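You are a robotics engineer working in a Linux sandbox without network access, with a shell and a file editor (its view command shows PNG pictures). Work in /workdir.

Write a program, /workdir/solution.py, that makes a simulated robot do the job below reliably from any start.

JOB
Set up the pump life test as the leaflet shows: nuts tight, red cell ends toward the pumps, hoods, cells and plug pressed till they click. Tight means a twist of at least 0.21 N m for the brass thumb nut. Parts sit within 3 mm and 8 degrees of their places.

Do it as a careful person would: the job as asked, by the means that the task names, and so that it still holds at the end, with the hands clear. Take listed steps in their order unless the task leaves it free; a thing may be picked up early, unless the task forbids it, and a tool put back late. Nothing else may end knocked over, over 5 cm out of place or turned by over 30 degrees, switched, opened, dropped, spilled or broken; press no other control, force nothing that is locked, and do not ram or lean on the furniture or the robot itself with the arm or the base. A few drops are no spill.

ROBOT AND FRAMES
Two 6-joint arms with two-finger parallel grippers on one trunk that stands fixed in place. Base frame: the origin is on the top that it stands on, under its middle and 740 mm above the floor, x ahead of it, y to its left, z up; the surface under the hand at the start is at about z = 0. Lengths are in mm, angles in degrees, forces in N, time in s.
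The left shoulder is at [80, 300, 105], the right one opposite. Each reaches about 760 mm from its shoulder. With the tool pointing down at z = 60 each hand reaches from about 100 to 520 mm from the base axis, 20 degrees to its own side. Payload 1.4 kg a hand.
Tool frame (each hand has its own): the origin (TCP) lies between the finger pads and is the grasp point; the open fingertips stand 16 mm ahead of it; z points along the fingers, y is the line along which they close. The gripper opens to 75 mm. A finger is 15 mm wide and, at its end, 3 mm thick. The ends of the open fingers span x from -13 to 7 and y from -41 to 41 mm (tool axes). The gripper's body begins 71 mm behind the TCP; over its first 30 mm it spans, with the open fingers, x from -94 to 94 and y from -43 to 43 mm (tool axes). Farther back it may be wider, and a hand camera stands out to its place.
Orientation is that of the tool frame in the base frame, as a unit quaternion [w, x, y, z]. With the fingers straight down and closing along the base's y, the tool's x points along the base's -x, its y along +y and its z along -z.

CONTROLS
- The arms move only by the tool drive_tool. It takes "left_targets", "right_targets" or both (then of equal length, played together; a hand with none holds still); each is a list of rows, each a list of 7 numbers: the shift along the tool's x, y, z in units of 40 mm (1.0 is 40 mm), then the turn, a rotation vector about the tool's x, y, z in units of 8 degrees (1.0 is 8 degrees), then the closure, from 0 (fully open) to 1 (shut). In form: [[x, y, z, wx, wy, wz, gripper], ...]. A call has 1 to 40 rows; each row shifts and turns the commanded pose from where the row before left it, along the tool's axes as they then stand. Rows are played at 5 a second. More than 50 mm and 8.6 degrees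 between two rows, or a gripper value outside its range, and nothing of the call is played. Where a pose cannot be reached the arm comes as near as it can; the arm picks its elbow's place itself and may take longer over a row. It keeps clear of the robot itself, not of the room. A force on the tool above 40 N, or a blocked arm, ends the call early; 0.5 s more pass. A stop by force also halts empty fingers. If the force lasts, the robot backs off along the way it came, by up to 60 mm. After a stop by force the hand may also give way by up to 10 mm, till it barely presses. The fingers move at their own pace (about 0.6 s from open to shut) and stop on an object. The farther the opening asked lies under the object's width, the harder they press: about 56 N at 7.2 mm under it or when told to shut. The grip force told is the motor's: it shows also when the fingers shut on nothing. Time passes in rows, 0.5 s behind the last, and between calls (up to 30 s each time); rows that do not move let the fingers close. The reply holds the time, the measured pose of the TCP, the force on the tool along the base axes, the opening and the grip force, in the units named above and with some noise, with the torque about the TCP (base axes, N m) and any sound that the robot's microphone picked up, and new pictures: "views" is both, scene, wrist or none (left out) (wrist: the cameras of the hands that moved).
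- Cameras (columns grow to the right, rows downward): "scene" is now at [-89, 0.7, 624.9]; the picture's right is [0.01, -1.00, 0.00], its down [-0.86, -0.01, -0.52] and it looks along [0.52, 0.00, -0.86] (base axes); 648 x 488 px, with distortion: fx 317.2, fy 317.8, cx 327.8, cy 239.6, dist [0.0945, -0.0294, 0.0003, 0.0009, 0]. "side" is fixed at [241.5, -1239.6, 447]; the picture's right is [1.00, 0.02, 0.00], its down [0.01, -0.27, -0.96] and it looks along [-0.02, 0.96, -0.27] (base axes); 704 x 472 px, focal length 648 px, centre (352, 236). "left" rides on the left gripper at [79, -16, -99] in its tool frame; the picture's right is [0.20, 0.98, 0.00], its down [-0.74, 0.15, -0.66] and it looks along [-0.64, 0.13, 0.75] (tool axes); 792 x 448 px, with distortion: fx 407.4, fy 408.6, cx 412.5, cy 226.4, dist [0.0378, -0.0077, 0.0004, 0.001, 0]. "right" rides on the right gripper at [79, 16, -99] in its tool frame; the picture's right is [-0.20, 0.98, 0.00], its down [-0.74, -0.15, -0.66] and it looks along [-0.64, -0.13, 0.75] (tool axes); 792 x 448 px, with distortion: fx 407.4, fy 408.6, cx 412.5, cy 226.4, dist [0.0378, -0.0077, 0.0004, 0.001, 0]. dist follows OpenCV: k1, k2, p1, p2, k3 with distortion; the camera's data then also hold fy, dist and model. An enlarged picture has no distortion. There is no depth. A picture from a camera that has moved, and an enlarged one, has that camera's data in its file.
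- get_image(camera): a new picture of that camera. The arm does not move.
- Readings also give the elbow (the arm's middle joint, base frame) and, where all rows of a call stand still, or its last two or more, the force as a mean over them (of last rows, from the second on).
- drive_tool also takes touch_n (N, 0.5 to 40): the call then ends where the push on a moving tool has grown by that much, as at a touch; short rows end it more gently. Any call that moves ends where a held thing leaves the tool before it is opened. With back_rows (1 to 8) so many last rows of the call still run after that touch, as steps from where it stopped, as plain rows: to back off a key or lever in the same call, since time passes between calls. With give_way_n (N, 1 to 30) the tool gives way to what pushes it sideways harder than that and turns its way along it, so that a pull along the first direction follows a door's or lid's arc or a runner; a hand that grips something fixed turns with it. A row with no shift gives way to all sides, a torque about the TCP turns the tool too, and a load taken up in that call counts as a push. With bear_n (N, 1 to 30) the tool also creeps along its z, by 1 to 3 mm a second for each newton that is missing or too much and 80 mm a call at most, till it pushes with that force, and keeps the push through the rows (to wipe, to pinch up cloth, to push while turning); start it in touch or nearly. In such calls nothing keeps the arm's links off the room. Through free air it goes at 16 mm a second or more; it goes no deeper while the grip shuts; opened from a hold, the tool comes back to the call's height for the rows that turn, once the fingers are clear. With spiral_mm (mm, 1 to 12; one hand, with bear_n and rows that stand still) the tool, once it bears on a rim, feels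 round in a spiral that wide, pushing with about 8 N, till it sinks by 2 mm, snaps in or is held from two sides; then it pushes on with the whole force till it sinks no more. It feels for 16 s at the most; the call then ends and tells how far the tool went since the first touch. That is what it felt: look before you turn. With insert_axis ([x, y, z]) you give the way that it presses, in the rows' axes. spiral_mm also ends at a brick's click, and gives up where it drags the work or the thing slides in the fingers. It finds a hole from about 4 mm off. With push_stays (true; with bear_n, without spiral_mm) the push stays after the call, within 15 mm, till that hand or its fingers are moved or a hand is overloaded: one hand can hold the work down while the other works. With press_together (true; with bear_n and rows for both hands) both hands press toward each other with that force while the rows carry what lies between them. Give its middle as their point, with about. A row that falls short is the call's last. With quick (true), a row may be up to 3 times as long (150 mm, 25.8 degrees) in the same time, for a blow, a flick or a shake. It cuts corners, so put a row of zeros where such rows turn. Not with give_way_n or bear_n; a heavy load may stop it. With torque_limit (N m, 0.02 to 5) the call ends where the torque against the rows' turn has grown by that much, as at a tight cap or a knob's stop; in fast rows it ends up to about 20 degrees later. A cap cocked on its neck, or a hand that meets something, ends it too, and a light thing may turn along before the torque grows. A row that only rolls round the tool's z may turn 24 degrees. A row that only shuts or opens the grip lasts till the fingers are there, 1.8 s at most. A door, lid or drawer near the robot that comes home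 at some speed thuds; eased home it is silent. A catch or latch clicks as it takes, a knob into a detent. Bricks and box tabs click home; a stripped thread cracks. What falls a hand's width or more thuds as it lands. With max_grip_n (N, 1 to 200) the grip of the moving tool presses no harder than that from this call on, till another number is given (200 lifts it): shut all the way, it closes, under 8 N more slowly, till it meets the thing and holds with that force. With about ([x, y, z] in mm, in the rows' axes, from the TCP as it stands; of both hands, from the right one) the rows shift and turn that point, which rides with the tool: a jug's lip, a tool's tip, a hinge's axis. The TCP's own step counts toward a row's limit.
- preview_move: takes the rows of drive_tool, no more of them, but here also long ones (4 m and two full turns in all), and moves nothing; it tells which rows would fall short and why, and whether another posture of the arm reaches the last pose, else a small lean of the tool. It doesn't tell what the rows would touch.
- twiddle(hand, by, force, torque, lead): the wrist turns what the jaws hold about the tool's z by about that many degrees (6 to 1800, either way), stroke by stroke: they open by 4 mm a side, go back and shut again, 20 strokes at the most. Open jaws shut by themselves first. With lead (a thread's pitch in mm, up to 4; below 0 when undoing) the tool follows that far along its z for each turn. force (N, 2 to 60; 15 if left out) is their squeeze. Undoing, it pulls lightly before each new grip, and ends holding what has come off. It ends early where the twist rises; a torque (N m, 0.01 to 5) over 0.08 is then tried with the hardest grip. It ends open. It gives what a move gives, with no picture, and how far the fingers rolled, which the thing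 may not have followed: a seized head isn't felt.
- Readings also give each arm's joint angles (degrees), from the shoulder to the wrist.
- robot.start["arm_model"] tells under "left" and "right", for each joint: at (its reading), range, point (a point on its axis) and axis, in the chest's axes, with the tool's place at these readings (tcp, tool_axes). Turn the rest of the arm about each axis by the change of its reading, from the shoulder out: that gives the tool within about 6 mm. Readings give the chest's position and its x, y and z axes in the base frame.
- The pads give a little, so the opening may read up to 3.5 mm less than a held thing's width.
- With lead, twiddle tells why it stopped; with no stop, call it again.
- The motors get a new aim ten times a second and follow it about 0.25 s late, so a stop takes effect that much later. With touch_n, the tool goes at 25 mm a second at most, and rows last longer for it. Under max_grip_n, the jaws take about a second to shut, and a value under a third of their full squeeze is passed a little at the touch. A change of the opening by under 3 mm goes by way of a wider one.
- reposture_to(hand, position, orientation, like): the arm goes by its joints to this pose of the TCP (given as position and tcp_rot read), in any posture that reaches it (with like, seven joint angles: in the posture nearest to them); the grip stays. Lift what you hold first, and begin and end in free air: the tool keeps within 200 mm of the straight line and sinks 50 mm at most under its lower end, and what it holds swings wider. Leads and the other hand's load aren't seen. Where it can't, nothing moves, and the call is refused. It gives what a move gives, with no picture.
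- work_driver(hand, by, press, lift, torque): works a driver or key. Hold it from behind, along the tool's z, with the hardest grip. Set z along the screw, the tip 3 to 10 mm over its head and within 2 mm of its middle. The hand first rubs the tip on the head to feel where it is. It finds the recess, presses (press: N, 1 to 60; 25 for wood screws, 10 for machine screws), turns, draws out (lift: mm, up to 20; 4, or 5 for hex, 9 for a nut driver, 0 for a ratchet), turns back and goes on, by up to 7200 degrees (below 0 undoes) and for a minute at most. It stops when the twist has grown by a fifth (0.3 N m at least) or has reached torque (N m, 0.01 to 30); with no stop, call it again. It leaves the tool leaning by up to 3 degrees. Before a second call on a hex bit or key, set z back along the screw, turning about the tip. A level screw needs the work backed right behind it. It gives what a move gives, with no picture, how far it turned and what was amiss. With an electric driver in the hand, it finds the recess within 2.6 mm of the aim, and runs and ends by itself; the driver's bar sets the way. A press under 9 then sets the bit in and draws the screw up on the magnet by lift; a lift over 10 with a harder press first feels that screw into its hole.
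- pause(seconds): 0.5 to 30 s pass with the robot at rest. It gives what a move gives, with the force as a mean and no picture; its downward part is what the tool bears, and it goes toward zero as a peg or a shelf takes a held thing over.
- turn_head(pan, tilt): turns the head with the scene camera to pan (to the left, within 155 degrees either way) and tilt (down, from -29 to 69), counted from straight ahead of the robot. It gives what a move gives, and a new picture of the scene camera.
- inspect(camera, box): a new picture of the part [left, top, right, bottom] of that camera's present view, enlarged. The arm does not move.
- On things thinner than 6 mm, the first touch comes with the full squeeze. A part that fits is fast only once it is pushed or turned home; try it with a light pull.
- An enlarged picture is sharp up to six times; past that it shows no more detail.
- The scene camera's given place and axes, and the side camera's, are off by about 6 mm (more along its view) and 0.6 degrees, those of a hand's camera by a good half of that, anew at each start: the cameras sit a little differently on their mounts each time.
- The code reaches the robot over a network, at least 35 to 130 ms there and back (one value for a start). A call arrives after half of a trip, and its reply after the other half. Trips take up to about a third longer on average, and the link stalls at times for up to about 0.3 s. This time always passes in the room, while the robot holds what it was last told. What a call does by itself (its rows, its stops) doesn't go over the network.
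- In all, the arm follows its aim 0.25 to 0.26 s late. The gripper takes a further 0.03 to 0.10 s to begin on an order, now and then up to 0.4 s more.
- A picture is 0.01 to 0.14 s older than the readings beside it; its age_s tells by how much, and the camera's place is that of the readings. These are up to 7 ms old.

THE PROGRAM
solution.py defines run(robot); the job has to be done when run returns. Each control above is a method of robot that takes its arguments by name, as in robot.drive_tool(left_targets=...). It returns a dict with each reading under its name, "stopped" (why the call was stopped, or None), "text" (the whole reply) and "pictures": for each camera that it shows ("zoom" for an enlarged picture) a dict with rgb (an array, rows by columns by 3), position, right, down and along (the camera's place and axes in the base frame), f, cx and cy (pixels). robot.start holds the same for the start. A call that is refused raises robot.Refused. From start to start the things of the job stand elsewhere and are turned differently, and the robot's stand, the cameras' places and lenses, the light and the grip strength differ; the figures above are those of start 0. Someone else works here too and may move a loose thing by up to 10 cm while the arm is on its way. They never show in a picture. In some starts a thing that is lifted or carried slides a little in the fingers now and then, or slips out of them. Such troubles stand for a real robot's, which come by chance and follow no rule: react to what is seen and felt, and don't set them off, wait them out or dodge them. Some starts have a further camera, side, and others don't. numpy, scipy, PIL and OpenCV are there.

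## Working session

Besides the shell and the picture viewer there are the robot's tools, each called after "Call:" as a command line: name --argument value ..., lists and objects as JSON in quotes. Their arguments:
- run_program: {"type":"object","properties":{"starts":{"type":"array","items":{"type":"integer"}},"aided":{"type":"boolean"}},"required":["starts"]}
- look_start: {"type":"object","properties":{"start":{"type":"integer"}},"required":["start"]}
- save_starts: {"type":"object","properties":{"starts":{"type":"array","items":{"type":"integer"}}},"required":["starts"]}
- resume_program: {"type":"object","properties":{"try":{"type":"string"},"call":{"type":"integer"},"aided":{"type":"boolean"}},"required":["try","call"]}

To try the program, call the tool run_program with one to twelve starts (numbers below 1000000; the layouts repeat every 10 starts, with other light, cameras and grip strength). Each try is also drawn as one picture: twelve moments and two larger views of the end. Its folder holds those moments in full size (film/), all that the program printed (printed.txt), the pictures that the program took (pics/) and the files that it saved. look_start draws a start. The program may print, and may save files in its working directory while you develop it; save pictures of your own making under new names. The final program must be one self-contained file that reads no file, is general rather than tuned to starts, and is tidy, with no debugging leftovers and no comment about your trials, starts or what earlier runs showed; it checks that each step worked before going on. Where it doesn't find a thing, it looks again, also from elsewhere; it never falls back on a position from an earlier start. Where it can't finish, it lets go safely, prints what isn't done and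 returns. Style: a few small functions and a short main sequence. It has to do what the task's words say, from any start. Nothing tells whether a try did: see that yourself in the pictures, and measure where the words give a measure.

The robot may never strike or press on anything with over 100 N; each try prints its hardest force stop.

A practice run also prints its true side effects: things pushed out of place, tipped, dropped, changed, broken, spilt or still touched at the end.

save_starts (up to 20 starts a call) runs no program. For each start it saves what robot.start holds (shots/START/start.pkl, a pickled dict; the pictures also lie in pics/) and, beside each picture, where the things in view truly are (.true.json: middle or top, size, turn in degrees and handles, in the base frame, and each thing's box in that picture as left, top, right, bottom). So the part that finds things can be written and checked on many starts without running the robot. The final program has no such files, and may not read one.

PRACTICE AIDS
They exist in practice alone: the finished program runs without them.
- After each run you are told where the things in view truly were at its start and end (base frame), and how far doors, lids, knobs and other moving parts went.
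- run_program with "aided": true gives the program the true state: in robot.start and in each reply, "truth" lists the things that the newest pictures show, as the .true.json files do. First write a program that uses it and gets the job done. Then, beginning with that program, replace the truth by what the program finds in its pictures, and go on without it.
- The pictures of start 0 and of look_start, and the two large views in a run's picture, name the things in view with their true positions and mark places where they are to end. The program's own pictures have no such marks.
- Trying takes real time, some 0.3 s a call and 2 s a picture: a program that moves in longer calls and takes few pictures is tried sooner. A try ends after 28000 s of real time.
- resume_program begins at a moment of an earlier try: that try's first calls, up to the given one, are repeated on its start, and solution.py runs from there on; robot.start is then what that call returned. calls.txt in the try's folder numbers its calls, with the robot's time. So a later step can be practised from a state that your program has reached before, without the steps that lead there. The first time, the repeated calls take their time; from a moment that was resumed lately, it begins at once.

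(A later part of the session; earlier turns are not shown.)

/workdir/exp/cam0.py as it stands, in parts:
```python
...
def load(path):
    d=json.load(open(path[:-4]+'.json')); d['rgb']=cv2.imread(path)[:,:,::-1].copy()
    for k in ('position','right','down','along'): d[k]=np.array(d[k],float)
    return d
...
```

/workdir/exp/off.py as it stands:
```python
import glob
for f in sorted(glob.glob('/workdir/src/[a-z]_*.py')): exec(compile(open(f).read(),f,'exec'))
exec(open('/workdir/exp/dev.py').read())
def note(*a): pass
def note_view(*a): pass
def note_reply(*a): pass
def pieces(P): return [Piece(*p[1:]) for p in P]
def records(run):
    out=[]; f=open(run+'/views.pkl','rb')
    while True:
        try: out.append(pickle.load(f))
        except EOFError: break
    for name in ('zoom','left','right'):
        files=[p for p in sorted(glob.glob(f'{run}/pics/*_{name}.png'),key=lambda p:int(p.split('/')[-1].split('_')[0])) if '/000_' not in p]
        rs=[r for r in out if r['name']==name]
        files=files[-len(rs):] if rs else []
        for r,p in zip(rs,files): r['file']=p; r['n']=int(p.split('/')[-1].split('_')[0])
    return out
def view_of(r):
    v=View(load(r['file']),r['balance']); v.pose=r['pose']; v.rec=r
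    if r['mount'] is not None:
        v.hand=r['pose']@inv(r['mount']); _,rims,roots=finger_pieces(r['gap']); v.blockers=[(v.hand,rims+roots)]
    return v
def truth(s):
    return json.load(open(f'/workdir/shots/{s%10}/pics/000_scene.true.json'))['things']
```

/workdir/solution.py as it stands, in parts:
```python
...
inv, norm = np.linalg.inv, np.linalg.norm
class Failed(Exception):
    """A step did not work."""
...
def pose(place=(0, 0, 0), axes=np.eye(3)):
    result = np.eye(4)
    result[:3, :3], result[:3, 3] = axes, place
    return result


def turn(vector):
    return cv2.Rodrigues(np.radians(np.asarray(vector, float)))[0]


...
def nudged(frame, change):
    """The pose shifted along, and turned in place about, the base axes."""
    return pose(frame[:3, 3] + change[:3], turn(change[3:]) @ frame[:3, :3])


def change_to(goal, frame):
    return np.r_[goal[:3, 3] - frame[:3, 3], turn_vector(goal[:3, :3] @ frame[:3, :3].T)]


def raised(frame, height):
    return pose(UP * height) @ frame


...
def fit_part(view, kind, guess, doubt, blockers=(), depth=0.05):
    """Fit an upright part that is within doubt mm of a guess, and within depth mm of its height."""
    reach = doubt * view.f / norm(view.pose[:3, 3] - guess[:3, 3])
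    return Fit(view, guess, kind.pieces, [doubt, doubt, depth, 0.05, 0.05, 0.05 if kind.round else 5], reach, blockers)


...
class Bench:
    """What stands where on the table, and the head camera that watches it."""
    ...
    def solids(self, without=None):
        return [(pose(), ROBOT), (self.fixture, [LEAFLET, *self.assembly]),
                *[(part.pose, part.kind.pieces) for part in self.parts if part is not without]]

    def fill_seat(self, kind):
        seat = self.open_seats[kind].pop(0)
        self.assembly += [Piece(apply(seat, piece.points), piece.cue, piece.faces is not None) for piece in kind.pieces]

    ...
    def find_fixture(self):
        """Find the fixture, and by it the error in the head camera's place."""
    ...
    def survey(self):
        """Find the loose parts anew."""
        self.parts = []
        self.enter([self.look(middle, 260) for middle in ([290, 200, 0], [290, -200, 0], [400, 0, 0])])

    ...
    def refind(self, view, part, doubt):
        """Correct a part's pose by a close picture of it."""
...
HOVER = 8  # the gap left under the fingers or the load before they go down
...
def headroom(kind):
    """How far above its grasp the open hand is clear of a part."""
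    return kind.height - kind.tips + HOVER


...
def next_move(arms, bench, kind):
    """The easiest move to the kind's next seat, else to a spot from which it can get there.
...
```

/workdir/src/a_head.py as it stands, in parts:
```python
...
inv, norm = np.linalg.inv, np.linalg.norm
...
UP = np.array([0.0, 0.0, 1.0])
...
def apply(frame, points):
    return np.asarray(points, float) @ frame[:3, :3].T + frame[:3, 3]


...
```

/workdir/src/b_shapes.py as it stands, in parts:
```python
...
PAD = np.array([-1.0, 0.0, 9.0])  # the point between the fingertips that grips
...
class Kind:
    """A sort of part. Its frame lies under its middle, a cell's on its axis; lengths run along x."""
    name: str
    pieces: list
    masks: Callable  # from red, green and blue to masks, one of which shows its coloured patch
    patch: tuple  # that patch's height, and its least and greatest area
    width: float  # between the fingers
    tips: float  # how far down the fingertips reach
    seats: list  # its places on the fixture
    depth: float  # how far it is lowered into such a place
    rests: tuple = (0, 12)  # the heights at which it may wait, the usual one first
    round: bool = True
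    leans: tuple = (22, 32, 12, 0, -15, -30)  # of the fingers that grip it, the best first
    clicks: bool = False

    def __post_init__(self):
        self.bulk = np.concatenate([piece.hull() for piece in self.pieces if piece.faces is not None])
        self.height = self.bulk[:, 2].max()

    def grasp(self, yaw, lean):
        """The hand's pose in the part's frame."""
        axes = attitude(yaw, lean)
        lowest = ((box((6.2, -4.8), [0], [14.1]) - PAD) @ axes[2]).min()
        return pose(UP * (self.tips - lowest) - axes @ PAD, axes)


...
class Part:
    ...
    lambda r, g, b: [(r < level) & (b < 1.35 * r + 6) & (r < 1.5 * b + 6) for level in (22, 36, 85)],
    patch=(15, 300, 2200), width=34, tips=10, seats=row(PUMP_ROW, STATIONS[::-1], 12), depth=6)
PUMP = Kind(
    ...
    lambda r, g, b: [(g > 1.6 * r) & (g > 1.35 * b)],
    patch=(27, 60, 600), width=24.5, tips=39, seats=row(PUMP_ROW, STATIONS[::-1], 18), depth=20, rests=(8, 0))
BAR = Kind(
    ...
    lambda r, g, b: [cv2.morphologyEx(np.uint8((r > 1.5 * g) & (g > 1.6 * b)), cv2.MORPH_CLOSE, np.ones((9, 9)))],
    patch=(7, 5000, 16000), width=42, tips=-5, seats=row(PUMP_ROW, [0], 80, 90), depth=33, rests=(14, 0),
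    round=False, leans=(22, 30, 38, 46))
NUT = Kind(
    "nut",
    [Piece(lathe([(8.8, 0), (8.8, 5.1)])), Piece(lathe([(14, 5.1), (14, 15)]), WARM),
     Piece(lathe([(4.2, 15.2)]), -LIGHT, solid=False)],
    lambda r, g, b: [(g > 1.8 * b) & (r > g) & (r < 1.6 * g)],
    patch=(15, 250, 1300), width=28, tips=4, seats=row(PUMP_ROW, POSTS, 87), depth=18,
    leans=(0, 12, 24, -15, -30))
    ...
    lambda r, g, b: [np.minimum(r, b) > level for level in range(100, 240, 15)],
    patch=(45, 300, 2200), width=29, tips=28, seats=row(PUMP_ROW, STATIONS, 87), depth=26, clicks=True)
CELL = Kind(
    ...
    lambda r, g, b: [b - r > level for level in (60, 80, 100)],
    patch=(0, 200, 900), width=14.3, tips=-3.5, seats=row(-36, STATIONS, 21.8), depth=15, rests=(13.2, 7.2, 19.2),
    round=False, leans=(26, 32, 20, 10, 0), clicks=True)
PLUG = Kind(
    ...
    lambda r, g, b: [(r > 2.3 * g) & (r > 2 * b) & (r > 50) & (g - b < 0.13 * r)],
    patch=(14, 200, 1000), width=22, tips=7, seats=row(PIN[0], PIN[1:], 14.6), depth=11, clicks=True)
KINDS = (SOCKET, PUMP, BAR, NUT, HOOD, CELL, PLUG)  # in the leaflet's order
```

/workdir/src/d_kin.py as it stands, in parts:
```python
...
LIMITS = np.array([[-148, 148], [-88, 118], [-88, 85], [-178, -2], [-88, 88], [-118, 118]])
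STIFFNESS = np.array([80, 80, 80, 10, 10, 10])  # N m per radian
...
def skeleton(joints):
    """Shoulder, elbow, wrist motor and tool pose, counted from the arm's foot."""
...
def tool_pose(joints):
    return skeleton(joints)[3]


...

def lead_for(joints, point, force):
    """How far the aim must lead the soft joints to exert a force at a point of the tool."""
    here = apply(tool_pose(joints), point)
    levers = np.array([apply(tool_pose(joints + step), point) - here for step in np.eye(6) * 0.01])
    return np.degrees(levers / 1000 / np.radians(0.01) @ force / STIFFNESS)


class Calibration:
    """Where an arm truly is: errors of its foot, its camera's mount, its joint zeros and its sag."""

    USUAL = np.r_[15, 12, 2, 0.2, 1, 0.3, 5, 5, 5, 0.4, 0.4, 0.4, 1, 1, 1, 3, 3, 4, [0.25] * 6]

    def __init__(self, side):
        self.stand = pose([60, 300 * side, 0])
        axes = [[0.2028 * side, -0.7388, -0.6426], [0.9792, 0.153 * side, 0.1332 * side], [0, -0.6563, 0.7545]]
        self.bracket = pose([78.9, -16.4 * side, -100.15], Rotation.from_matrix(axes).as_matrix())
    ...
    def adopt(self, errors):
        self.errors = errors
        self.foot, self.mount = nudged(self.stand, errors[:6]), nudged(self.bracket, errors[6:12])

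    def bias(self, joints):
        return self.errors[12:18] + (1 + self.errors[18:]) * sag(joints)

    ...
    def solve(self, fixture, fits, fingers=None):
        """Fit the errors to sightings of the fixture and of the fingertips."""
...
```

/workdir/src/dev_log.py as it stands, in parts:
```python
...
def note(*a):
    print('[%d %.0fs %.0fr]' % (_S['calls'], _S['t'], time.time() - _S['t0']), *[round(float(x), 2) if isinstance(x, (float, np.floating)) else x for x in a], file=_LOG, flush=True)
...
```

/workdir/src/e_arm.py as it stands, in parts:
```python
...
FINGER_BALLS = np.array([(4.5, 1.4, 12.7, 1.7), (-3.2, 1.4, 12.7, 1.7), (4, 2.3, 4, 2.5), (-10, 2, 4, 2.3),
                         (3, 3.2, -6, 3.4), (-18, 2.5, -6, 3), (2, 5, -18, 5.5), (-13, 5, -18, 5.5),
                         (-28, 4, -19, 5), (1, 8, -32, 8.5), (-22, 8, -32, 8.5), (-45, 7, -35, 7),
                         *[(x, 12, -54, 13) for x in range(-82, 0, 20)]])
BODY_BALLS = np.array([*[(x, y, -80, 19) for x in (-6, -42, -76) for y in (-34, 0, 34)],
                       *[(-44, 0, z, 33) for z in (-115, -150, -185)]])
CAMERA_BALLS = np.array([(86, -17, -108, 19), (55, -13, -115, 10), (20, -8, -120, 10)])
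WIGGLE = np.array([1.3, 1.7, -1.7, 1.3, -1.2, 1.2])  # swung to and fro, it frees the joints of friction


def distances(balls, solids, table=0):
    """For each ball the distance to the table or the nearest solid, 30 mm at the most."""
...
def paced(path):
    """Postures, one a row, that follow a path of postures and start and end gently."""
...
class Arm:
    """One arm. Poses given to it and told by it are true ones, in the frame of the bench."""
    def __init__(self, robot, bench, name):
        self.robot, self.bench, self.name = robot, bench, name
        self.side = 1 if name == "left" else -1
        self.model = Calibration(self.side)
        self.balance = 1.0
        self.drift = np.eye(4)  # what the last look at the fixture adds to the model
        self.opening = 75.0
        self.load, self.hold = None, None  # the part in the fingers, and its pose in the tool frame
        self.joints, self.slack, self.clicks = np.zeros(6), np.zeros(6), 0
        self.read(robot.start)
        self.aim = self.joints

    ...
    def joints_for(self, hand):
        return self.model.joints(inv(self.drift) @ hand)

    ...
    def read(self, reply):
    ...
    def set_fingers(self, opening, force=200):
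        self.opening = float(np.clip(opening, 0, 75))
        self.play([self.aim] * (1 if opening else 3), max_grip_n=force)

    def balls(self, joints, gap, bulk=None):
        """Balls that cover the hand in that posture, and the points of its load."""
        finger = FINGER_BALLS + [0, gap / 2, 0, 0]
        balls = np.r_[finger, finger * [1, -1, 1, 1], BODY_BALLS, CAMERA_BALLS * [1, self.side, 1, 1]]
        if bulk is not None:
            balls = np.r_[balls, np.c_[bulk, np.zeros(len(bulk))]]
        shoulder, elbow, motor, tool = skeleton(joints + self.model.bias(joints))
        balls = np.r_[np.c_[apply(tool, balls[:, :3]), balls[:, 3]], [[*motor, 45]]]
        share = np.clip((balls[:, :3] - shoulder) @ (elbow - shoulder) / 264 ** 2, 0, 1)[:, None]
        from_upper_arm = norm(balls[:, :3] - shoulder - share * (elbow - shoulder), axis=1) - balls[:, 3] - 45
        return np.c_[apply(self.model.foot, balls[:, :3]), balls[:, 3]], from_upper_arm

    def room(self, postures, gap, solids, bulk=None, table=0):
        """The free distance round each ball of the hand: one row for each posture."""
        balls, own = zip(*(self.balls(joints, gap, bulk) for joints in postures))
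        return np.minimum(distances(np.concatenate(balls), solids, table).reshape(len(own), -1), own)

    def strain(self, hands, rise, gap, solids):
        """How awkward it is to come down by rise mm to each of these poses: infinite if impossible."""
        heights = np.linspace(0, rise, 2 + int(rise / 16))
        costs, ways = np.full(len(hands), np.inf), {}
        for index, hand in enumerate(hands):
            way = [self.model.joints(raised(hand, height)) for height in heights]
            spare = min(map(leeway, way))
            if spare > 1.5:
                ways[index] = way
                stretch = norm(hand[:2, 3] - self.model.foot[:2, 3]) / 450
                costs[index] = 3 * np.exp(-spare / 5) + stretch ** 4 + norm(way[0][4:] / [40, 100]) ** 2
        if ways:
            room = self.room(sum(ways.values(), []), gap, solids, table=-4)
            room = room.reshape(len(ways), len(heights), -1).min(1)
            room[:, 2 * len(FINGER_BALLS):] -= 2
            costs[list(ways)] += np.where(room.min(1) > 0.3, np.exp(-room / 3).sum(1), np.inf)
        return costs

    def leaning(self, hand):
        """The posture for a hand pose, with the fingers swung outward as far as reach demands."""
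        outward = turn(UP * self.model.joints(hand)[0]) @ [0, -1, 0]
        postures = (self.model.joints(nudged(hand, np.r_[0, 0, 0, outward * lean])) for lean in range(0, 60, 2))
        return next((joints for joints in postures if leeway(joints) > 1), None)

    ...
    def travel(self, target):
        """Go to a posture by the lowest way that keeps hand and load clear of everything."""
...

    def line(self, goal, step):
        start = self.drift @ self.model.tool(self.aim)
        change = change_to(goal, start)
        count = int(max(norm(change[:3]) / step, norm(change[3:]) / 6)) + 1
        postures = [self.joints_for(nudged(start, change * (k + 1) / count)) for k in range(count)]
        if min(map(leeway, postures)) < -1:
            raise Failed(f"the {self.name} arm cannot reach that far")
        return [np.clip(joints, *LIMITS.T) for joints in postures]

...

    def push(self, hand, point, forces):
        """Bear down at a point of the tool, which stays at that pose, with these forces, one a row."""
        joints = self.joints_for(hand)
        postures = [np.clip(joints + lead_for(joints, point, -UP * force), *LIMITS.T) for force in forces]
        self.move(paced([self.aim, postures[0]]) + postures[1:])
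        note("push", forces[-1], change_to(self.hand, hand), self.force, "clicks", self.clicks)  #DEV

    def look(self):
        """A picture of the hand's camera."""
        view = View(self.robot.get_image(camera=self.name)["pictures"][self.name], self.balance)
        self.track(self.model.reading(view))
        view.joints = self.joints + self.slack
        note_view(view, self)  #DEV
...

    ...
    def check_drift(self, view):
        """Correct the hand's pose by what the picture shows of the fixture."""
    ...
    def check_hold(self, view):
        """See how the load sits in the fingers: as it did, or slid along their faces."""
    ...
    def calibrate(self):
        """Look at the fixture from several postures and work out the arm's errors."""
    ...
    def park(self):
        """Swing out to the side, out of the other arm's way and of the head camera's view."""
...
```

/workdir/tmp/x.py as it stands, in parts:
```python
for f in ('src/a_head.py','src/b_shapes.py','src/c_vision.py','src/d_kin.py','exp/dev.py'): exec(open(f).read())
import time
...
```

```bash
cd /workdir && cat runs/011_*/log.txt | cut -c1-200; python3 -c "
import pickle,numpy as np
np.set_printoptions(precision=2,suppress=True,linewidth=200)
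for r in ('010_start100',):
  o=pickle.load(open(f'runs/{r}/fric.pkl','rb'))
  for n in ('right',):
    L=o[n]; q0=L[0][2]
    for tag,t,a,q,F,M in L: print(tag,round(t,1),a-q0,q-a)
"
```

```text
[11 28s 22r] A [ 0.04  0.15  0.1  -0.06  0.01  0.01] [0.08 0.16 0.19 0.15 0.09 0.11]
[21 48s 37r] B [ 0.01 -0.03  0.27 -0.14  0.03  0.03] [0.08 0.11 0.11 0.13 0.11 0.09]
[31 82s 65r] C [ 0.04 -0.07  0.18 -0.03  0.02  0.05] [0.09 0.12 0.13 0.09 0.09 0.12]
[41 106s 80r] D [ 0.02  0.06  0.05 -0.02  0.07  0.09] [0.07 0.12 0.15 0.11 0.12 0.09]
[51 140s 104r] E [ 0.02  0.11  0.01 -0.01  0.13 -0.1 ] [0.08 0.11 0.2  0.13 0.1  0.08]
[59 154s 113r] side [ 0.41 -0.49  0.54 -0.58  0.34  0.19] [0.09 0.14 0.23 0.26 0.11 0.12]
[67 169s 123r] side [-0.28  0.74 -0.57  0.41 -0.38 -0.5 ] [0.07 0.13 0.13 0.14 0.07 0.11]
[138 171s 136r] END
[11 27s 20r] A [ 0.06  0.16  0.05 -0.05  0.04 -0.03] [0.04 0.09 0.13 0.12 0.05 0.08]
[21 47s 33r] B [ 0.09  0.1   0.16 -0.02  0.    0.04] [0.1  0.16 0.13 0.14 0.1  0.09]
[31 80s 60r] C [ 0.04 -0.04  0.14 -0.02  0.05  0.08] [0.08 0.1  0.15 0.12 0.09 0.06]
[41 104s 78r] D [ 0.06  0.07 -0.02  0.    0.01  0.03] [0.06 0.13 0.13 0.13 0.08 0.08]
[51 137s 100r] E [ 0.03  0.16 -0.02 -0.1   0.11 -0.12] [0.05 0.1  0.1  0.11 0.11 0.07]
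[59 151s 112r] side [ 0.44 -0.28  0.31 -0.49  0.24  0.15] [0.08 0.17 0.17 0.18 0.11 0.11]
[67 165s 122r] side [-0.26  0.87 -0.73  0.57 -0.33 -0.5 ] [0.06 0.19 0.23 0.23 0.11 0.08]
[138 167s 132r] END
[11 28s 21r] A [ 0.13  0.09  0.25 -0.17  0.02  0.  ] [0.07 0.09 0.18 0.13 0.09 0.1 ]
[21 48s 36r] B [ 0.01  0.04  0.12 -0.11  0.09  0.09] [0.07 0.13 0.12 0.1  0.08 0.1 ]
[31 82s 60r] C [ 0.05  0.02  0.08 -0.01  0.04  0.1 ] [0.08 0.12 0.16 0.19 0.09 0.07]
[41 107s 77r] D [ 0.07  0.15 -0.13  0.08  0.02  0.06] [0.14 0.18 0.17 0.12 0.1  0.1 ]
[51 141s 102r] E [ 0.08  0.17  0.02 -0.07  0.11 -0.01] [0.08 0.19 0.24 0.2  0.1  0.1 ]
[59 155s 114r] side [ 0.39 -0.46  0.5  -0.47  0.31  0.17] [0.1  0.17 0.32 0.29 0.15 0.12]
[67 170s 125r] side [-0.23  0.96 -0.73  0.44 -0.52 -0.49] [0.14 0.11 0.17 0.19 0.12 0.09]
[138 172s 139r] END
go 71.4 [0. 0. 0. 0. 0. 0.] [ 0.15  0.35 -0.72  0.57 -0.58 -0.67]
big 72.8 [ 3. -3. -3. -3.  3.  3.] [-0.11  0.27  0.52  0.82 -0.63 -0.53]
hold 73.7 [ 3. -3. -3. -3.  3.  3.] [-0.25  0.17  0.59  0.73 -0.44 -0.42]
hold 75.3 [ 3. -3. -3. -3.  3.  3.] [-0.21  0.3   0.47  0.85 -0.43 -0.33]
hold 78.9 [ 3. -3. -3. -3.  3.  3.] [-0.17  0.25  0.45  0.78 -0.46 -0.38]
fing 83.0 [ 3. -3. -3. -3.  3.  3.] [ 0.02 -0.12  0.39  0.4  -0.02 -0.04]
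big 84.3 [0. 0. 0. 0. 0. 0.] [ 0.24 -0.41 -0.44 -0.39  0.38  0.5 ]
hold 85.2 [0. 0. 0. 0. 0. 0.] [ 0.25 -0.3  -0.49 -0.33  0.38  0.5 ]
hold 86.8 [0. 0. 0. 0. 0. 0.] [ 0.11 -0.32 -0.46 -0.33  0.54  0.61]
hold 90.4 [0. 0. 0. 0. 0. 0.] [ 0.09 -0.36 -0.4  -0.36  0.55  0.63]
fing 92.4 [0. 0. 0. 0. 0. 0.] [ 0.07 -0.38 -0.25 -0.26  0.37  0.33]
stair 93.2 [ 0.3 -0.3 -0.3 -0.3  0.3  0.3] [-0.17 -0.18  0.1  -0.02  0.07  0.07]
stair 94.0 [ 0.6 -0.6 -0.6 -0.6  0.6  0.6] [-0.11  0.04  0.33  0.29 -0.18 -0.24]
stair 94.8 [ 0.9 -0.9 -0.9 -0.9  0.9  0.9] [-0.28  0.18  0.7   0.44 -0.34 -0.31]
stair 95.6 [ 1.2 -1.2 -1.2 -1.2  1.2  1.2] [-0.32  0.37  0.5   0.88 -0.38 -0.32]
stair 96.4 [ 1.5 -1.5 -1.5 -1.5  1.5  1.5] [-0.29  0.09  0.69  0.48 -0.36 -0.16]
stair 97.2 [ 1.8 -1.8 -1.8 -1.8  1.8  1.8] [-0.41  0.12  0.61  0.59 -0.28 -0.34]
stair 98.0 [ 2.1 -2.1 -2.1 -2.1  2.1  2.1] [-0.66  0.35  0.59  0.53 -0.02  0.16]
stair 98.8 [ 2.4 -2.4 -2.4 -2.4  2.4  2.4] [-0.54  0.52  0.53  0.6  -0.11 -0.  ]
stair 99.7 [ 2.7 -2.7 -2.7 -2.7  2.7  2.7] [-0.3   0.02  0.6   0.46 -0.3  -0.1 ]
stair 100.5 [ 3. -3. -3. -3.  3.  3.] [-0.37  0.24  0.57  0.59 -0.2  -0.1 ]
stair 101.3 [ 2.7 -2.7 -2.7 -2.7  2.7  2.7] [-0.1  -0.    0.19  0.32 -0.04  0.12]
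stair 102.1 [ 2.4 -2.4 -2.4 -2.4  2.4  2.4] [-0.03 -0.29 -0.11 -0.01  0.29  0.29]
stair 102.9 [ 2.1 -2.1 -2.1 -2.1  2.1  2.1] [ 0.07 -0.37 -0.25 -0.31  0.5   0.56]
stair 103.8 [ 1.8 -1.8 -1.8 -1.8  1.8  1.8] [-0.21 -0.23 -0.34 -0.41  0.61  0.62]
stair 104.6 [ 1.5 -1.5 -1.5 -1.5  1.5  1.5] [-0.13 -0.04 -0.62 -0.14  0.64  0.81]
stair 105.4 [ 1.2 -1.2 -1.2 -1.2  1.2  1.2] [-0.23 -0.36 -0.24 -0.51  0.81  0.8 ]
stair 106.2 [ 0.9 -0.9 -0.9 -0.9  0.9  0.9] [-0.06 -0.13 -0.57 -0.28  0.51  0.64]
stair 107.0 [ 0.6 -0.6 -0.6 -0.6  0.6  0.6] [ 0.03 -0.54 -0.23 -0.54  0.24  0.39]
stair 107.8 [ 0.3 -0.3 -0.3 -0.3  0.3  0.3] [-0.52 -0.08 -0.31 -0.36  0.66  0.7 ]
stair 108.6 [0. 0. 0. 0. 0. 0.] [-0.08 -0.36 -0.47 -0.52  0.24  0.61]
rand 109.4 [ 2.92 -0.68 -0.63 -0.72  1.79  2.75] [-1.06  0.13  0.19  0.08  0.08  0.25]
rand 110.2 [ 2.07 -1.5  -2.77 -1.53  0.64  0.4 ] [-0.41  0.37  0.83  0.27  0.82  1.04]
rand 111.0 [ 1.52 -0.64 -2.11 -0.69  1.58  0.45] [ 0.07 -0.09  0.15 -0.5  -0.06  0.19]
rand 111.8 [ 2.89 -1.8  -2.11 -0.46  0.37  2.2 ] [-0.47  0.33  0.2  -0.62  0.35 -0.14]
rand 112.6 [ 0.56 -1.82 -2.3  -0.48  1.17  2.92] [ 0.09  0.35  0.4  -0.58 -0.13 -0.27]
rand 113.4 [ 1.88 -0.92 -1.44 -2.07  1.19  2.82] [-0.43 -0.14 -0.54  0.51 -0.04  0.  ]
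rand 114.2 [ 0.6  -0.04 -0.73 -1.92  1.92  1.14] [ 0.48 -0.27 -0.52  0.36 -0.51  0.27]
rand 115.0 [ 1.14 -1.49 -2.95 -1.52  2.91  0.86] [-0.13  0.35  0.72  0.01 -0.24  0.47]
rand 115.9 [ 2.24 -1.67 -2.37 -0.28  0.05  0.91] [-0.77  0.12  0.15 -0.39  0.74  0.49]
rand 116.8 [ 3.   -2.21 -0.45 -1.18  2.42  1.89] [-0.38  0.18 -0.57  0.47 -0.28 -0.07]
rand 117.6 [ 1.09 -0.72 -2.92 -1.66  1.12  1.43] [ 0.03 -0.57  1.    0.25  0.54  0.25]
rand 118.4 [ 0.38 -2.33 -1.31 -1.84  2.37  1.82] [ 0.21  0.28 -0.6   0.41 -0.28  0.03]
rand 119.2 [ 2.58 -0.8  -1.19 -2.14  2.35  0.75] [-0.51 -0.52 -0.3   0.47 -0.12  0.34]
rand 120.2 [ 0.23 -0.11 -1.38 -0.68  1.59  1.83] [ 0.15 -0.4  -0.04 -0.44  0.25 -0.28]
slow 121.8 [-0.36 -2.75 -0.8  -1.22  0.13  3.31] [ 0.2   0.06 -0.36 -0.04  0.49 -0.47]
slow 123.5 [ 0.12 -1.46 -2.92 -0.63  0.61  0.04] [-0.04 -0.38  0.77 -0.49 -0.05  0.34]
slow 125.1 [-0.32 -2.8  -2.73 -1.35  1.3   3.33] [-0.14  0.36  0.14  0.39 -0.04  0.15]
slow 126.7 [ 3.32 -0.31 -0.81 -0.12  3.26 -0.41] [-0.26 -0.24 -0.64 -0.41 -0.36  0.43]
slow 128.3 [-0.03 -2.06 -3.13 -1.1   0.54  0.56] [ 0.45  0.49  0.43  0.34  0.16 -0.18]
slow 129.9 [ 0.65 -3.11 -0.54 -0.9   1.93 -0.36] [-0.19  0.45 -0.67  0.1   0.01  0.55]
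slow 131.5 [ 1.22 -0.76 -2.87 -1.96 -0.42 -0.17] [-0.53 -0.07  0.36  0.71  0.59  0.15]
slow 133.1 [ 0.37 -1.84 -1.65  0.04  0.77 -0.41] [-0.21  0.2  -0.32 -0.4   0.07  0.28]
wig 135.7 [0. 0. 0. 0. 0. 0.] [-0.2   0.22  0.14 -0.09 -0.09  0.33]
wig 138.3 [0. 0. 0. 0. 0. 0.] [-0.15  0.06 -0.16  0.13  0.1   0.12]
```

```bash
cd /workdir && head -5 runs/009_start100/calls.txt; sed -n 58,64p runs/009_start100/calls.txt | cut -c1-200; cat > exp/self1.py <<'E'
exec(open('/workdir/exp/off.py').read())
R=sum([pickle.load(open(f,'rb')) for f in glob.glob('runs/011_*/probe.pkl')],[])
ok=np.array(['every row' in t for r,q,t in R]); X=np.array([r for r,q,t in R])
def own(q,B):
    sh,el,_,T=skeleton(q); P=apply(T,B[:,:3]); out=[]
    for a,b in ((sh,el),(np.zeros(3),UP*60)):
        t=np.clip((P-a)@(b-a)/norm(b-a)**2,0,1)[:,None]; out.append(norm(P-a-t*(b-a),axis=1)-B[:,3])
    return np.array(out)
B=np.array([*[(x,y*s,z,r) for s in (1,-1) for x,y,z,r in ((0,39,12,48),(0,42,-25,51),(-45,44,-35,53),(-82,50,-54,59),(-10,60,-70,56),(-10,20,-73,56))],(70,17,-130,72)],float)
D=np.array([own(q,B) for r,q,t in R]); m=D.min((1,2))
print(np.c_[X,m,ok,D.reshape(len(m),-1).argmin(1)][((m>0)!=ok)].round(0))
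print('accepted margins',np.sort(m[ok])[:12].round(0),'refused',np.sort(m[~ok])[-12:].round(0))
m=D[:,0].min(1);print('only upper arm: refused',np.sort(m[~ok])[-12:].round(0))
E
python3 exp/self1.py
```

```text
1 0.1 s inspect
2 0.3 s inspect
3 1.8 s drive_tool
4 5.4 s drive_tool
5 6.7 s drive_tool
58 78.0 s get_image
59 83.6 s drive_tool
60 87.5 s drive_tool
61 90.4 s drive_tool
62 93.2 s drive_tool
63 93.3 s get_image
64 94.6 s drive_tool
[[  97.   19.  -69.  -20.    4.    0.   10.]
 [ 101.   31.   75.  -29.    2.    0.   12.]
 [ 133.   31.  108.   10.    5.    0.    4.]
 [ 106.   43.  -38.   16.    3.    0.   10.]
 [ 129.   54. -105.    7.    2.    0.   10.]]
accepted margins [1. 1. 2. 2. 3. 3. 3. 4. 5. 5. 6. 6.] refused [-5. -5. -4. -4. -3. -2. -2.  2.  2.  3.  4.  5.]
only upper arm: refused [-5. -5. -4. -4. -3. -2. -2.  2.  2.  3.  4.  5.]
```

```bash
cd /workdir && python3 - <<'E'
import re
s=open('src/e_arm.py').read()
s=s.replace('''WIGGLE = np.array([1.3, 1.7, -1.7, 1.3, -1.2, 1.2])  # swung to and fro, it frees the joints of friction
''','''# Balls on the left hand that the robot keeps off the axis of the upper arm.
SHY_BALLS = np.array([(70, -17, -130, 75), *[(x, y * s, z, r) for s in (1, -1) for x, y, z, r in (
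    (0, 39, 12, 51), (0, 42, -25, 54), (-45, 44, -35, 56), (-82, 50, -54, 62), (-10, 60, -70, 59), (-10, 20, -73, 59))]])
FRICTION = np.array([0.33, 0.6, 0.55, 0.5, 0.35, 0.33])  # how far a moving joint trails its aim
# A swing that dies away leaves a joint at its aim in spite of friction.
SWINGS = np.outer([1, -0.87, 0.75, -0.62, 0.5, -0.36, 0], [0.7, 0.95, -0.95, 0.75, -0.65, 0.65])
''')
s=s.replace('''        self.joints, self.slack, self.clicks = np.zeros(6), np.zeros(6), 0
''','''        self.joints, self.slack, self.clicks = np.zeros(6), np.zeros(6), 0
        self.droop = np.zeros(6)  # how far from their aims the joints come to rest
''')
a=s.index('    def balls('); b=s.index('    def strain(')
s=s[:a]+'''    def balls(self, joints, gap, bulk=None):
        """Balls that cover the hand and its load in that posture, and the hand's distance to the upper arm."""
        finger = FINGER_BALLS + [0, gap / 2, 0, 0]
        balls = np.r_[finger, finger * [1, -1, 1, 1], BODY_BALLS, CAMERA_BALLS * [1, self.side, 1, 1]]
        if bulk is not None:
            balls = np.r_[balls, np.c_[bulk, np.zeros(len(bulk))]]
        shoulder, elbow, motor, tool = skeleton(joints + self.model.bias(joints))
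        balls = np.r_[np.c_[apply(tool, balls[:, :3]), balls[:, 3]], [[*motor, 45]]]
        shy = apply(tool, SHY_BALLS[:, :3] * [1, self.side, 1]) - shoulder
        shy -= np.clip(shy @ (elbow - shoulder) / 264 ** 2, 0, 1)[:, None] * (elbow - shoulder)
        return np.c_[apply(self.model.foot, balls[:, :3]), balls[:, 3]], (norm(shy, axis=1) - SHY_BALLS[:, 3]).min()

    def room(self, postures, gap, solids, bulk=None, table=0):
        """The free distance round each ball of the hand: one row for each posture."""
        balls, own = zip(*(self.balls(joints, gap, bulk) for joints in postures))
        return np.c_[distances(np.concatenate(balls), solids, table).reshape(len(own), -1), own]

'''+s[b:]
a=s.index('    def line(self'); b=s.index('    def push(')
s=s[:a]+'''    def aims(self, postures):
        return list(np.clip(np.array(postures) - self.droop, *LIMITS.T))

    def glide(self, goal, step=10):
        """Move along a straight line, by so many mm a row, with each aim leading by the joint's friction."""
        start = self.hand
        change = change_to(goal, start)
        count = int(max(norm(change[:3]) / step, norm(change[3:]) / 6)) + 1
        way = np.array([self.joints_for(nudged(start, change * k / count)) for k in range(count + 1)])
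        if min(map(leeway, way[1:])) < -1:
            raise Failed(f"the {self.name} arm cannot reach that far")
        leading = way[1:] + FRICTION * np.clip(np.diff(way, axis=0) * count / 0.2, -1, 1)
        self.move(self.aims([*leading, leading[-1], way[-1]]))
        note("glide", change[:3], "miss", change_to(goal, self.hand))  #DEV

    def swing_out(self, posture, chosen=np.ones(6, bool)):
        """Bring the chosen joints to rest at a posture close by."""
        self.move(list(np.where(chosen, self.aims(posture + SWINGS), self.aim)))
        self.slack = np.where(chosen, 0, self.slack)
        self.droop = np.clip(self.droop + 0.3 * chosen * (self.joints - posture), -0.4, 0.4)

    def settle(self, goal, points=(PAD,), across=1.5, height=1.0):
        """Correct the pose till these tool points are that near their places, beside the shoulder's arc and along it."""
        exact = self.joints_for(goal)
        for _ in range(9):
            miss = apply(goal, points) - apply(self.hand, points)
            slopes = levers(self.joints, points)
            low = miss[:, 2].mean()
            aside = norm((miss - slopes[1] * low / slopes[1, :, 2].mean())[:, :2], axis=1).max()
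            astray = abs(exact - self.joints) > 0.8
            note("  settle", aside, low, exact - self.joints)  #DEV
            if aside < across and abs(low) < height and not astray.any():
                return
            chosen = astray | [False, abs(low) > 0.8 * height, False, True, True, len(points) > 1]
            loose = np.where(chosen, 0.3, 1e-3) + [0, 3, 0, 0, 0, 0]
            start = np.where(chosen, exact - self.joints, 0)
            flat = slopes.reshape(6, -1)
            step = np.linalg.solve(flat @ flat.T + np.diag(0.02 / loose ** 2), flat @ (miss.ravel() - start @ flat))
            self.swing_out(self.joints + start + step, chosen)
        if max(aside, abs(low)) > 4:
            raise Failed(f"something is in the {self.name} hand's way")

    def reach(self, goal):
        """Travel to a pose and come to rest there."""
        posture = self.model.joints(goal)
        self.travel(posture)
        self.swing_out(posture)

    def dip(self, goal, points, rise, depth):
        """Bring tool points down through a pose by the shoulder alone, which keeps them on course.

        Tells how far they got beyond it.
        """
        joints = self.joints_for(goal)
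        down = np.array([0, -1 / levers(joints, points)[1, :, 2].mean(), 0, 0, 0, 0])
        over = self.drift @ self.model.tool(joints - down * rise)
        if norm(over[:3, 3] - self.hand[:3, 3]) > 5:
            self.glide(over)
        self.settle(over, points, across=0.6, height=3)
        way = (apply(self.hand, points) - apply(goal, points))[:, 2].mean() + depth
        first = np.where(down, self.joints + FRICTION - self.droop, self.aim)
        self.move([first + down * min(mm, way) for mm in np.arange(3, way + 6, 3)])
        return (apply(goal, points) - apply(self.hand, points))[:, 2].mean()

'''+s[b:]
s=s.replace('''        postures = [np.clip(joints + lead_for(joints, point, -UP * force), *LIMITS.T) for force in forces]
''','''        postures = self.aims([joints + lead_for(joints, point, -UP * force) for force in forces])
''')
open('src/e_arm.py','w').write(s)

s=open('src/d_kin.py').read()
a=s.index('def lead_for'); b=s.index('class Calibration')
s=s[:a]+'''def levers(joints, points):
    """How far points of the tool move for one degree of each joint."""
    here = apply(tool_pose(joints), points)
    return np.array([apply(tool_pose(joints + step), points) - here for step in np.eye(6) * 0.01]) * 100


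def lead_for(joints, point, force):
    """How far the aim must lead the soft joints to exert a force at a point of the tool."""
    return np.degrees(np.degrees(levers(joints, point) / 1000) @ force / STIFFNESS)


'''+s[b:]
open('src/d_kin.py','w').write(s)

s=open('src/b_shapes.py').read()
s=s.replace('''    depth: float  # how far it is lowered into such a place
''','''    depth: float  # how high above such a place it is clear of everything
    mouth: float  # how high above it the close fit begins
''')
s=s.replace('depth=6)','depth=6, mouth=6)').replace('depth=20, rests','depth=20, mouth=20,\n    rests').replace('tips=-5,','tips=-3,').replace('depth=33, rests=(14, 0),\n    round','depth=33, mouth=25,\n    rests=(14, 0), round').replace('depth=18,','depth=18, mouth=18,').replace('depth=26, clicks','depth=26, mouth=5,\n    clicks').replace('depth=15, rests=(13.2, 7.2, 19.2),\n    round','depth=15, mouth=13,\n    rests=(13.2, 7.2, 19.2), round').replace('depth=11, clicks','depth=11, mouth=11,\n    clicks')
s=s.replace('''        self.height = self.bulk[:, 2].max()
''','''        self.height = self.bulk[:, 2].max()
        self.marks = np.zeros((1, 3)) if self.round else np.outer([0.9, -0.9], [self.bulk[:, 0].max(), 0, 0])
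''')
open('src/b_shapes.py','w').write(s)
E
cat > src/h_job.py <<'E'
# ---------------------------------------------------------------- handling

def best_opening(arm, part, hand):
    """The opening that keeps the fingers farthest from a part and from its neighbours."""
    gaps = part.kind.width + np.arange(7, 28, 3)
    return min(gaps, key=lambda gap: arm.strain([hand], 0, gap, arm.bench.solids())[0])


def pick(move):
    """Look where the part is now, grip it and lift it."""
    arm, part, kind, bench = move.arm, move.part, move.part.kind, move.arm.bench
    arm.opening = 75
    for doubt in (12, 4, 4):
        over = raised(part.pose @ move.grasp, headroom(kind))
        arm.reach(over)
        bench.refind(arm.look(), part, doubt)
        if norm((part.pose @ move.grasp - over)[:2, 3]) < 4:
            break
    hand = part.pose @ move.grasp
    arm.set_fingers(best_opening(arm, part, hand))
    arm.settle(raised(hand, headroom(kind)), height=3)
    arm.glide(raised(hand, 1))
    arm.settle(hand)
    arm.set_fingers(0, 40)
    hold = inv(arm.hand) @ part.pose
    hold[1, 3] = 0
    note("gripped", kind.name, arm.gap, arm.squeeze, change_to(arm.hand, hand))  #DEV
    if abs(arm.gap - kind.width) > 4.5:
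        raise Failed(f"the fingers missed the {kind.name}")
    bench.parts.remove(part)
    arm.load, arm.hold = part, hold
    arm.glide(raised(arm.hand, 18))


def line_up(arm, goal):
    """Bring the load near a pose, and see where it and the fixture truly are."""
    arm.reach(goal @ inv(arm.hold))
    for _ in range(3):
        view = arm.look()
        arm.check_drift(view)
        arm.check_hold(view)
        miss = change_to(goal, arm.hand @ arm.hold)
        note("line up", miss)  #DEV
        if norm(miss[:2]) < 3 and norm(miss[3:]) < 1.2:
            return
        arm.glide(goal @ inv(arm.hold))
        arm.swing_out(arm.joints_for(goal @ inv(arm.hold)))


def let_go(arm):
    """Open the fingers without pulling at the load, and rise clear of it."""
    kind, hand = arm.load.kind, arm.hand
    arm.load = None
    arm.move(paced([arm.aim, arm.joints]))
    arm.set_fingers(kind.width + 8)
    arm.glide(raised(hand, headroom(kind)))


def engage(arm, goal):
    """Start the load into its seat. Where it catches on the rim, lift it and try a little aside."""
    kind = arm.load.kind
    for attempt in range(8):
        if attempt % 2 == 0:
            line_up(arm, raised(goal, kind.depth + HOVER))
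        aside = turn(UP * attempt * 137) @ [0.5 * attempt ** 0.5 * (attempt > 1), 0, kind.mouth]
        hand = pose(aside) @ goal @ inv(arm.hold)
        sunk = arm.dip(hand, apply(arm.hold, kind.marks), HOVER - 2, 8)
        note("DIP", kind.name, attempt, sunk, change_to(arm.hand @ arm.hold, goal))  #DEV
        if sunk > 2.2:
            return
        arm.look()  #DEV
        arm.glide(raised(hand, HOVER))
    raise Failed(f"the {kind.name} does not go into its place")


def lower(arm, goal):
    """Set the load down on its goal with a light push. Tells how high it stays above it."""
    hand = goal @ inv(arm.hold)
    arm.glide(hand, 4)
    arm.push(hand, arm.hold[:3, 3], [3, 5, 5])
    return arm.hand[2, 3] - hand[2, 3]


def press(arm, goal):
    """Press the load home till it clicks."""
    hand, heard = goal @ inv(arm.hold), arm.clicks
    for force in (8, 12, 16, 20, 24, 28):
        arm.push(hand, arm.hold[:3, 3], [force - 2, force, force])
        if arm.clicks > heard:
            break
    arm.push(hand, arm.hold[:3, 3], [4, 4])


def screw(arm, goal):
    """Run the nut down its stud and tighten it."""
    for _ in range(8):
        reply = arm.robot.twiddle(hand=arm.name, by=1080, force=20, torque=0.35, lead=1.25)
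        arm.read(reply)
        arm.aim = arm.joints
        note("twiddle", reply["text"][:600], change_to(arm.hand @ arm.hold, goal))  #DEV
        arm.look()  #DEV
        if reply["stopped"]:
            break


def seat(move):
    arm, kind = move.arm, move.part.kind
    engage(arm, move.goal)
    above = lower(arm, raised(move.goal, kind.depth - 2) if kind is NUT else move.goal)
    note("LOWERED", kind.name, above)  #DEV
    arm.look()  #DEV
    if kind.clicks:
        press(arm, move.goal)
    if kind is NUT:
        screw(arm, move.goal)
    let_go(arm)
    arm.set_fingers(75)  #DEV
    view = arm.look()
    arm.check_drift(view)
    fit = fit_part(view, kind, move.goal, 1, arm.bench.solids()[1:], depth=5)
    note("SEATED", kind.name, fit.support, change_to(fit.pose, move.goal))  #DEV
    arm.bench.fill_seat(kind)


def put_down(move):
    arm = move.arm
    line_up(arm, raised(move.goal, 10 + HOVER))
    lower(arm, move.goal)
    let_go(arm)
    move.part.pose = move.goal
    arm.bench.parts.append(move.part)


def do_move(arms, bench, kind):
    checkpoint(arms, bench)  #DEV
    move, direct = next_move(arms, bench, kind)
    note("MOVE", kind.name, move.arm.name, direct, move.cost, move.part.pose[:3, 3], move.goal[:3, 3])  #DEV
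    for arm in arms:
        if arm is not move.arm:
            arm.park()
    pick(move)
    (seat if direct else put_down)(move)


def prepare(robot):
    bench = Bench(robot)
    bench.find_fixture()
    arms = [Arm(robot, bench, name) for name in ("left", "right")]
    for arm in arms:
        arm.move(paced([arm.aim] + [arm.leaning(raised(arm.hand, height)) for height in (15, 30, 50, 70)]))
        arm.park()
    bench.survey()
    for arm in arms:
        arm.calibrate()
        arm.park()
    return arms, bench


def run(robot):
    arms, bench = prepare(robot)
    for kind in ORDER:
        failures = 0
        while bench.open_seats[kind]:
            try:
                do_move(arms, bench, kind)
            except Failed as trouble:
                note("FAILED", trouble, traceback.format_exc()[-700:])  #DEV
                failures += 1
                if failures > 2 or any(arm.load for arm in arms):
                    return
                for arm in arms:
                    arm.park()
                bench.survey()
ORDER = KINDS  #DEV
E
cat >> src/dev_log.py <<'E'
_STATES = {}
def checkpoint(arms, bench):
    ov = bench.overview
    _STATES[_S['calls']] = dict(ov=dict(f=ov.f, centre=ov.centre, size=ov.size, pose=ov.pose, stated=ov.stated), b={k: getattr(bench, k) for k in ('balance', 'correction', 'fixture')},
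        parts=[(p.kind.name, p.pose) for p in bench.parts], filled={k.name: len(k.seats) - len(bench.open_seats[k]) for k in KINDS},
        arms=[dict(errors=a.model.errors, a={k: getattr(a, k) for k in ('balance', 'drift', 'opening', 'aim', 'slack', 'droop')}) for a in arms])
    pickle.dump(_STATES, open('states.pkl', 'wb'))
if 'STATE' in globals():
    def prepare(robot):
        import base64
        call, s = pickle.loads(base64.b64decode(STATE)); _S['calls'] = call
        st = dict(robot.start); st['pictures'] = dict(scene=dict(f=1, cx=1, cy=1, rgb=np.zeros((9, 9, 3), np.uint8), right=[1, 0, 0], down=[0, 1, 0], along=[0, 0, 1], position=[0, 0, 0]))
        if 'left_position' not in st: st.update({k: v for k, v in robot.pause(seconds=0.5).items() if k != 'pictures'})
        robot.start = st
        bench = Bench(robot); vars(bench.overview).update(s['ov']); vars(bench).update(s['b']); K = {k.name: k for k in KINDS}
        bench.parts = [Part(K[n], p) for n, p in s['parts']]
        for n, c in s['filled'].items():
            for _ in range(c): bench.fill_seat(K[n])
        arms = [Arm(robot, bench, name) for name in ("left", "right")]
        for a, d in zip(arms, s['arms']): a.model.adopt(d['errors']); vars(a).update(d['a'])
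        return arms, bench
E
cat > tools/build.py <<'E'
#!/usr/bin/env python3
import sys, glob, pickle, base64
# build.py [final] [extra.py ...] [code=...] [runs/NNN_startS:call]
args=sys.argv[1:]; final='final' in args
s=''.join(open(f).read() for f in sorted(glob.glob('/workdir/src/[a-z]_*.py')))
def extra(a):
    if a.endswith('.py'): return open(a).read()
    if a.startswith('runs/'):
        run,call=a.split(':'); S=pickle.load(open(run+'/states.pkl','rb'))
        return 'STATE = %r\n'%base64.b64encode(pickle.dumps((int(call),S[int(call)])))
    return a+'\n'
if final: s=''.join(l for l in s.splitlines(True) if '#DEV' not in l).rstrip()+'\n'
else: s+=''.join(map(extra,args))+open('/workdir/src/dev_log.py').read()
compile(s,'solution.py','exec'); open('/workdir/solution.py','w').write(s); print(len(s.splitlines()),'lines')
E
python3 tools/build.py 'ORDER=(PLUG,CELL,BAR,HOOD,NUT)' && time python3 exp/plan0.py 100 101 104
```

```text
1304 lines
== 100 20
 socket [l [311 297] L22 y1>-91 c1.9] [l [304 185] L22 y-36>-61 c1.3] [l [160 137] L22 y-34>-46 c1.1] [l [176 268] L12 y21>-76 c2.2]
 pump [l [401 273] L22 y-5>-46 c1.7] [l [400 213] L22 y-21>-76 c1.5] [l [461 272] L22 y-6>-31 c1.5] [l [461 212] L22 y-7>-76 c1.5]
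 bar [r [478  -5] L22 y90>89 c3.5]
 nut [r via[165   0] [ 298 -354] L0 y-14>75 c4.2 3s] [l [165   0] L0 y-75>-91 c3.2] [l via[165   0] [ 147 -243] L24 y-77>-75 c6.9] [r [165   0] L0 y75>89 c3.1]
 hood [l [ 126 -137] L22 y-87>-46 c1.7] [r [ 295 -197] L22 y33>44 c1.4] [r [ 238 -296] L22 y-24>44 c1.1] [r [ 180 -174] L22 y16>44 c1.0]
 cell [r [ 455 -338] L26 y-1>-1 c3.3] [r [ 457 -200] L26 y0>-1 c3.1] [r via[165   0] [ 455 -292] L26 y-1>90 c4.1 12s] [l [165   0] L26 y-90>-1 c3.0] [r via[165   0] [ 455 -246] L26 y-1>90 c4.5 6s] [l [165   0] L26 y-90>-1 c3.3]
 plug [r [ 357 -237] L22 y17>59 c1.0]
== 101 20
 socket [l [269 277] L22 y4>-90 c1.3] [l [196 254] L22 y14>-60 c1.0] [l [132 221] L0 y-1>-75 c2.4] [l [137 330] L-30 y75>15 c6.3]
 pump [l [342 333] L22 y3>-60 c0.9] [l [342 273] L22 y2>-75 c0.8] [l [402 273] L22 y4>-30 c0.9] [l [402 333] L22 y3>-30 c0.8]
 bar [l [422  52] L22 y-90>-90 c2.3]
 nut [r via[120   0] [ 320 -292] L0 y3>75 c3.3 3s] [l [120   0] L0 y-75>-15 c2.3] [r [ 311 -151] L0 y-8>90 c3.0]
 hood [l [ 150 -115] L22 y-71>-30 c1.3] [r [ 156 -171] L22 y25>60 c1.6] [r [ 219 -230] L22 y-8>60 c1.2] [l [ 152 -245] L32 y-87>-60 c3.7]
 cell [r [ 401 -278] L26 y0>0 c3.7] [r [ 402 -140] L26 y0>0 c3.4] [r via[120   0] [ 404 -247] L26 y0>90 c3.4 10s] [l [120   0] L26 y-90>0 c2.6] [r via[120   0] [ 401 -186] L26 y0>90 c3.8 5s] [l [120   0] L26 y-90>0 c2.8]
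 plug [r [ 263 -224] L22 y13>60 c0.8]
== 104 20
 socket [l [216 326] L22 y49>-90 c1.6] [l [213 264] L22 y27>-60 c1.1] [l [287 297] L22 y-38>-45 c1.2] [l [129 197] L12 y-19>-75 c1.9]
 pump [l [356 322] L22 y4>-60 c1.0] [l [355 262] L22 y-13>-75 c0.9] [l [416 321] L22 y-4>-30 c1.0] [l [415 261] L22 y-13>-30 c1.0]
 bar [l [434  41] L22 y-90>-90 c2.5]
 nut [r via[120  45] [ 277 -288] L0 y-4>75 c3.4 2s] [l [120  45] L0 y-90>-15 c2.3] FAIL no nut can be gripped
 hood [l [118 -44] L22 y-79>-30 c0.9] [r [ 194 -150] L22 y25>60 c1.5] [r [ 103 -125] L22 y55>60 c1.1] [r [ 155 -224] L12 y-5>45 c2.5]
 cell [r [ 412 -289] L26 y-1>0 c3.5] [r [ 414 -151] L26 y0>0 c3.3] [r via[120  15] [ 412 -243] L26 y-1>90 c3.5 10s] [l [120  15] L26 y-90>0 c2.6] [r via[120  15] [ 412 -197] L26 y-1>90 c3.8 5s] [l [120  15] L26 y-90>0 c2.8]
 plug [r [ 247 -199] L22 y13>60 c0.8]
real	1m25.822s
user	1m20.436s
sys	0m0.423s
```

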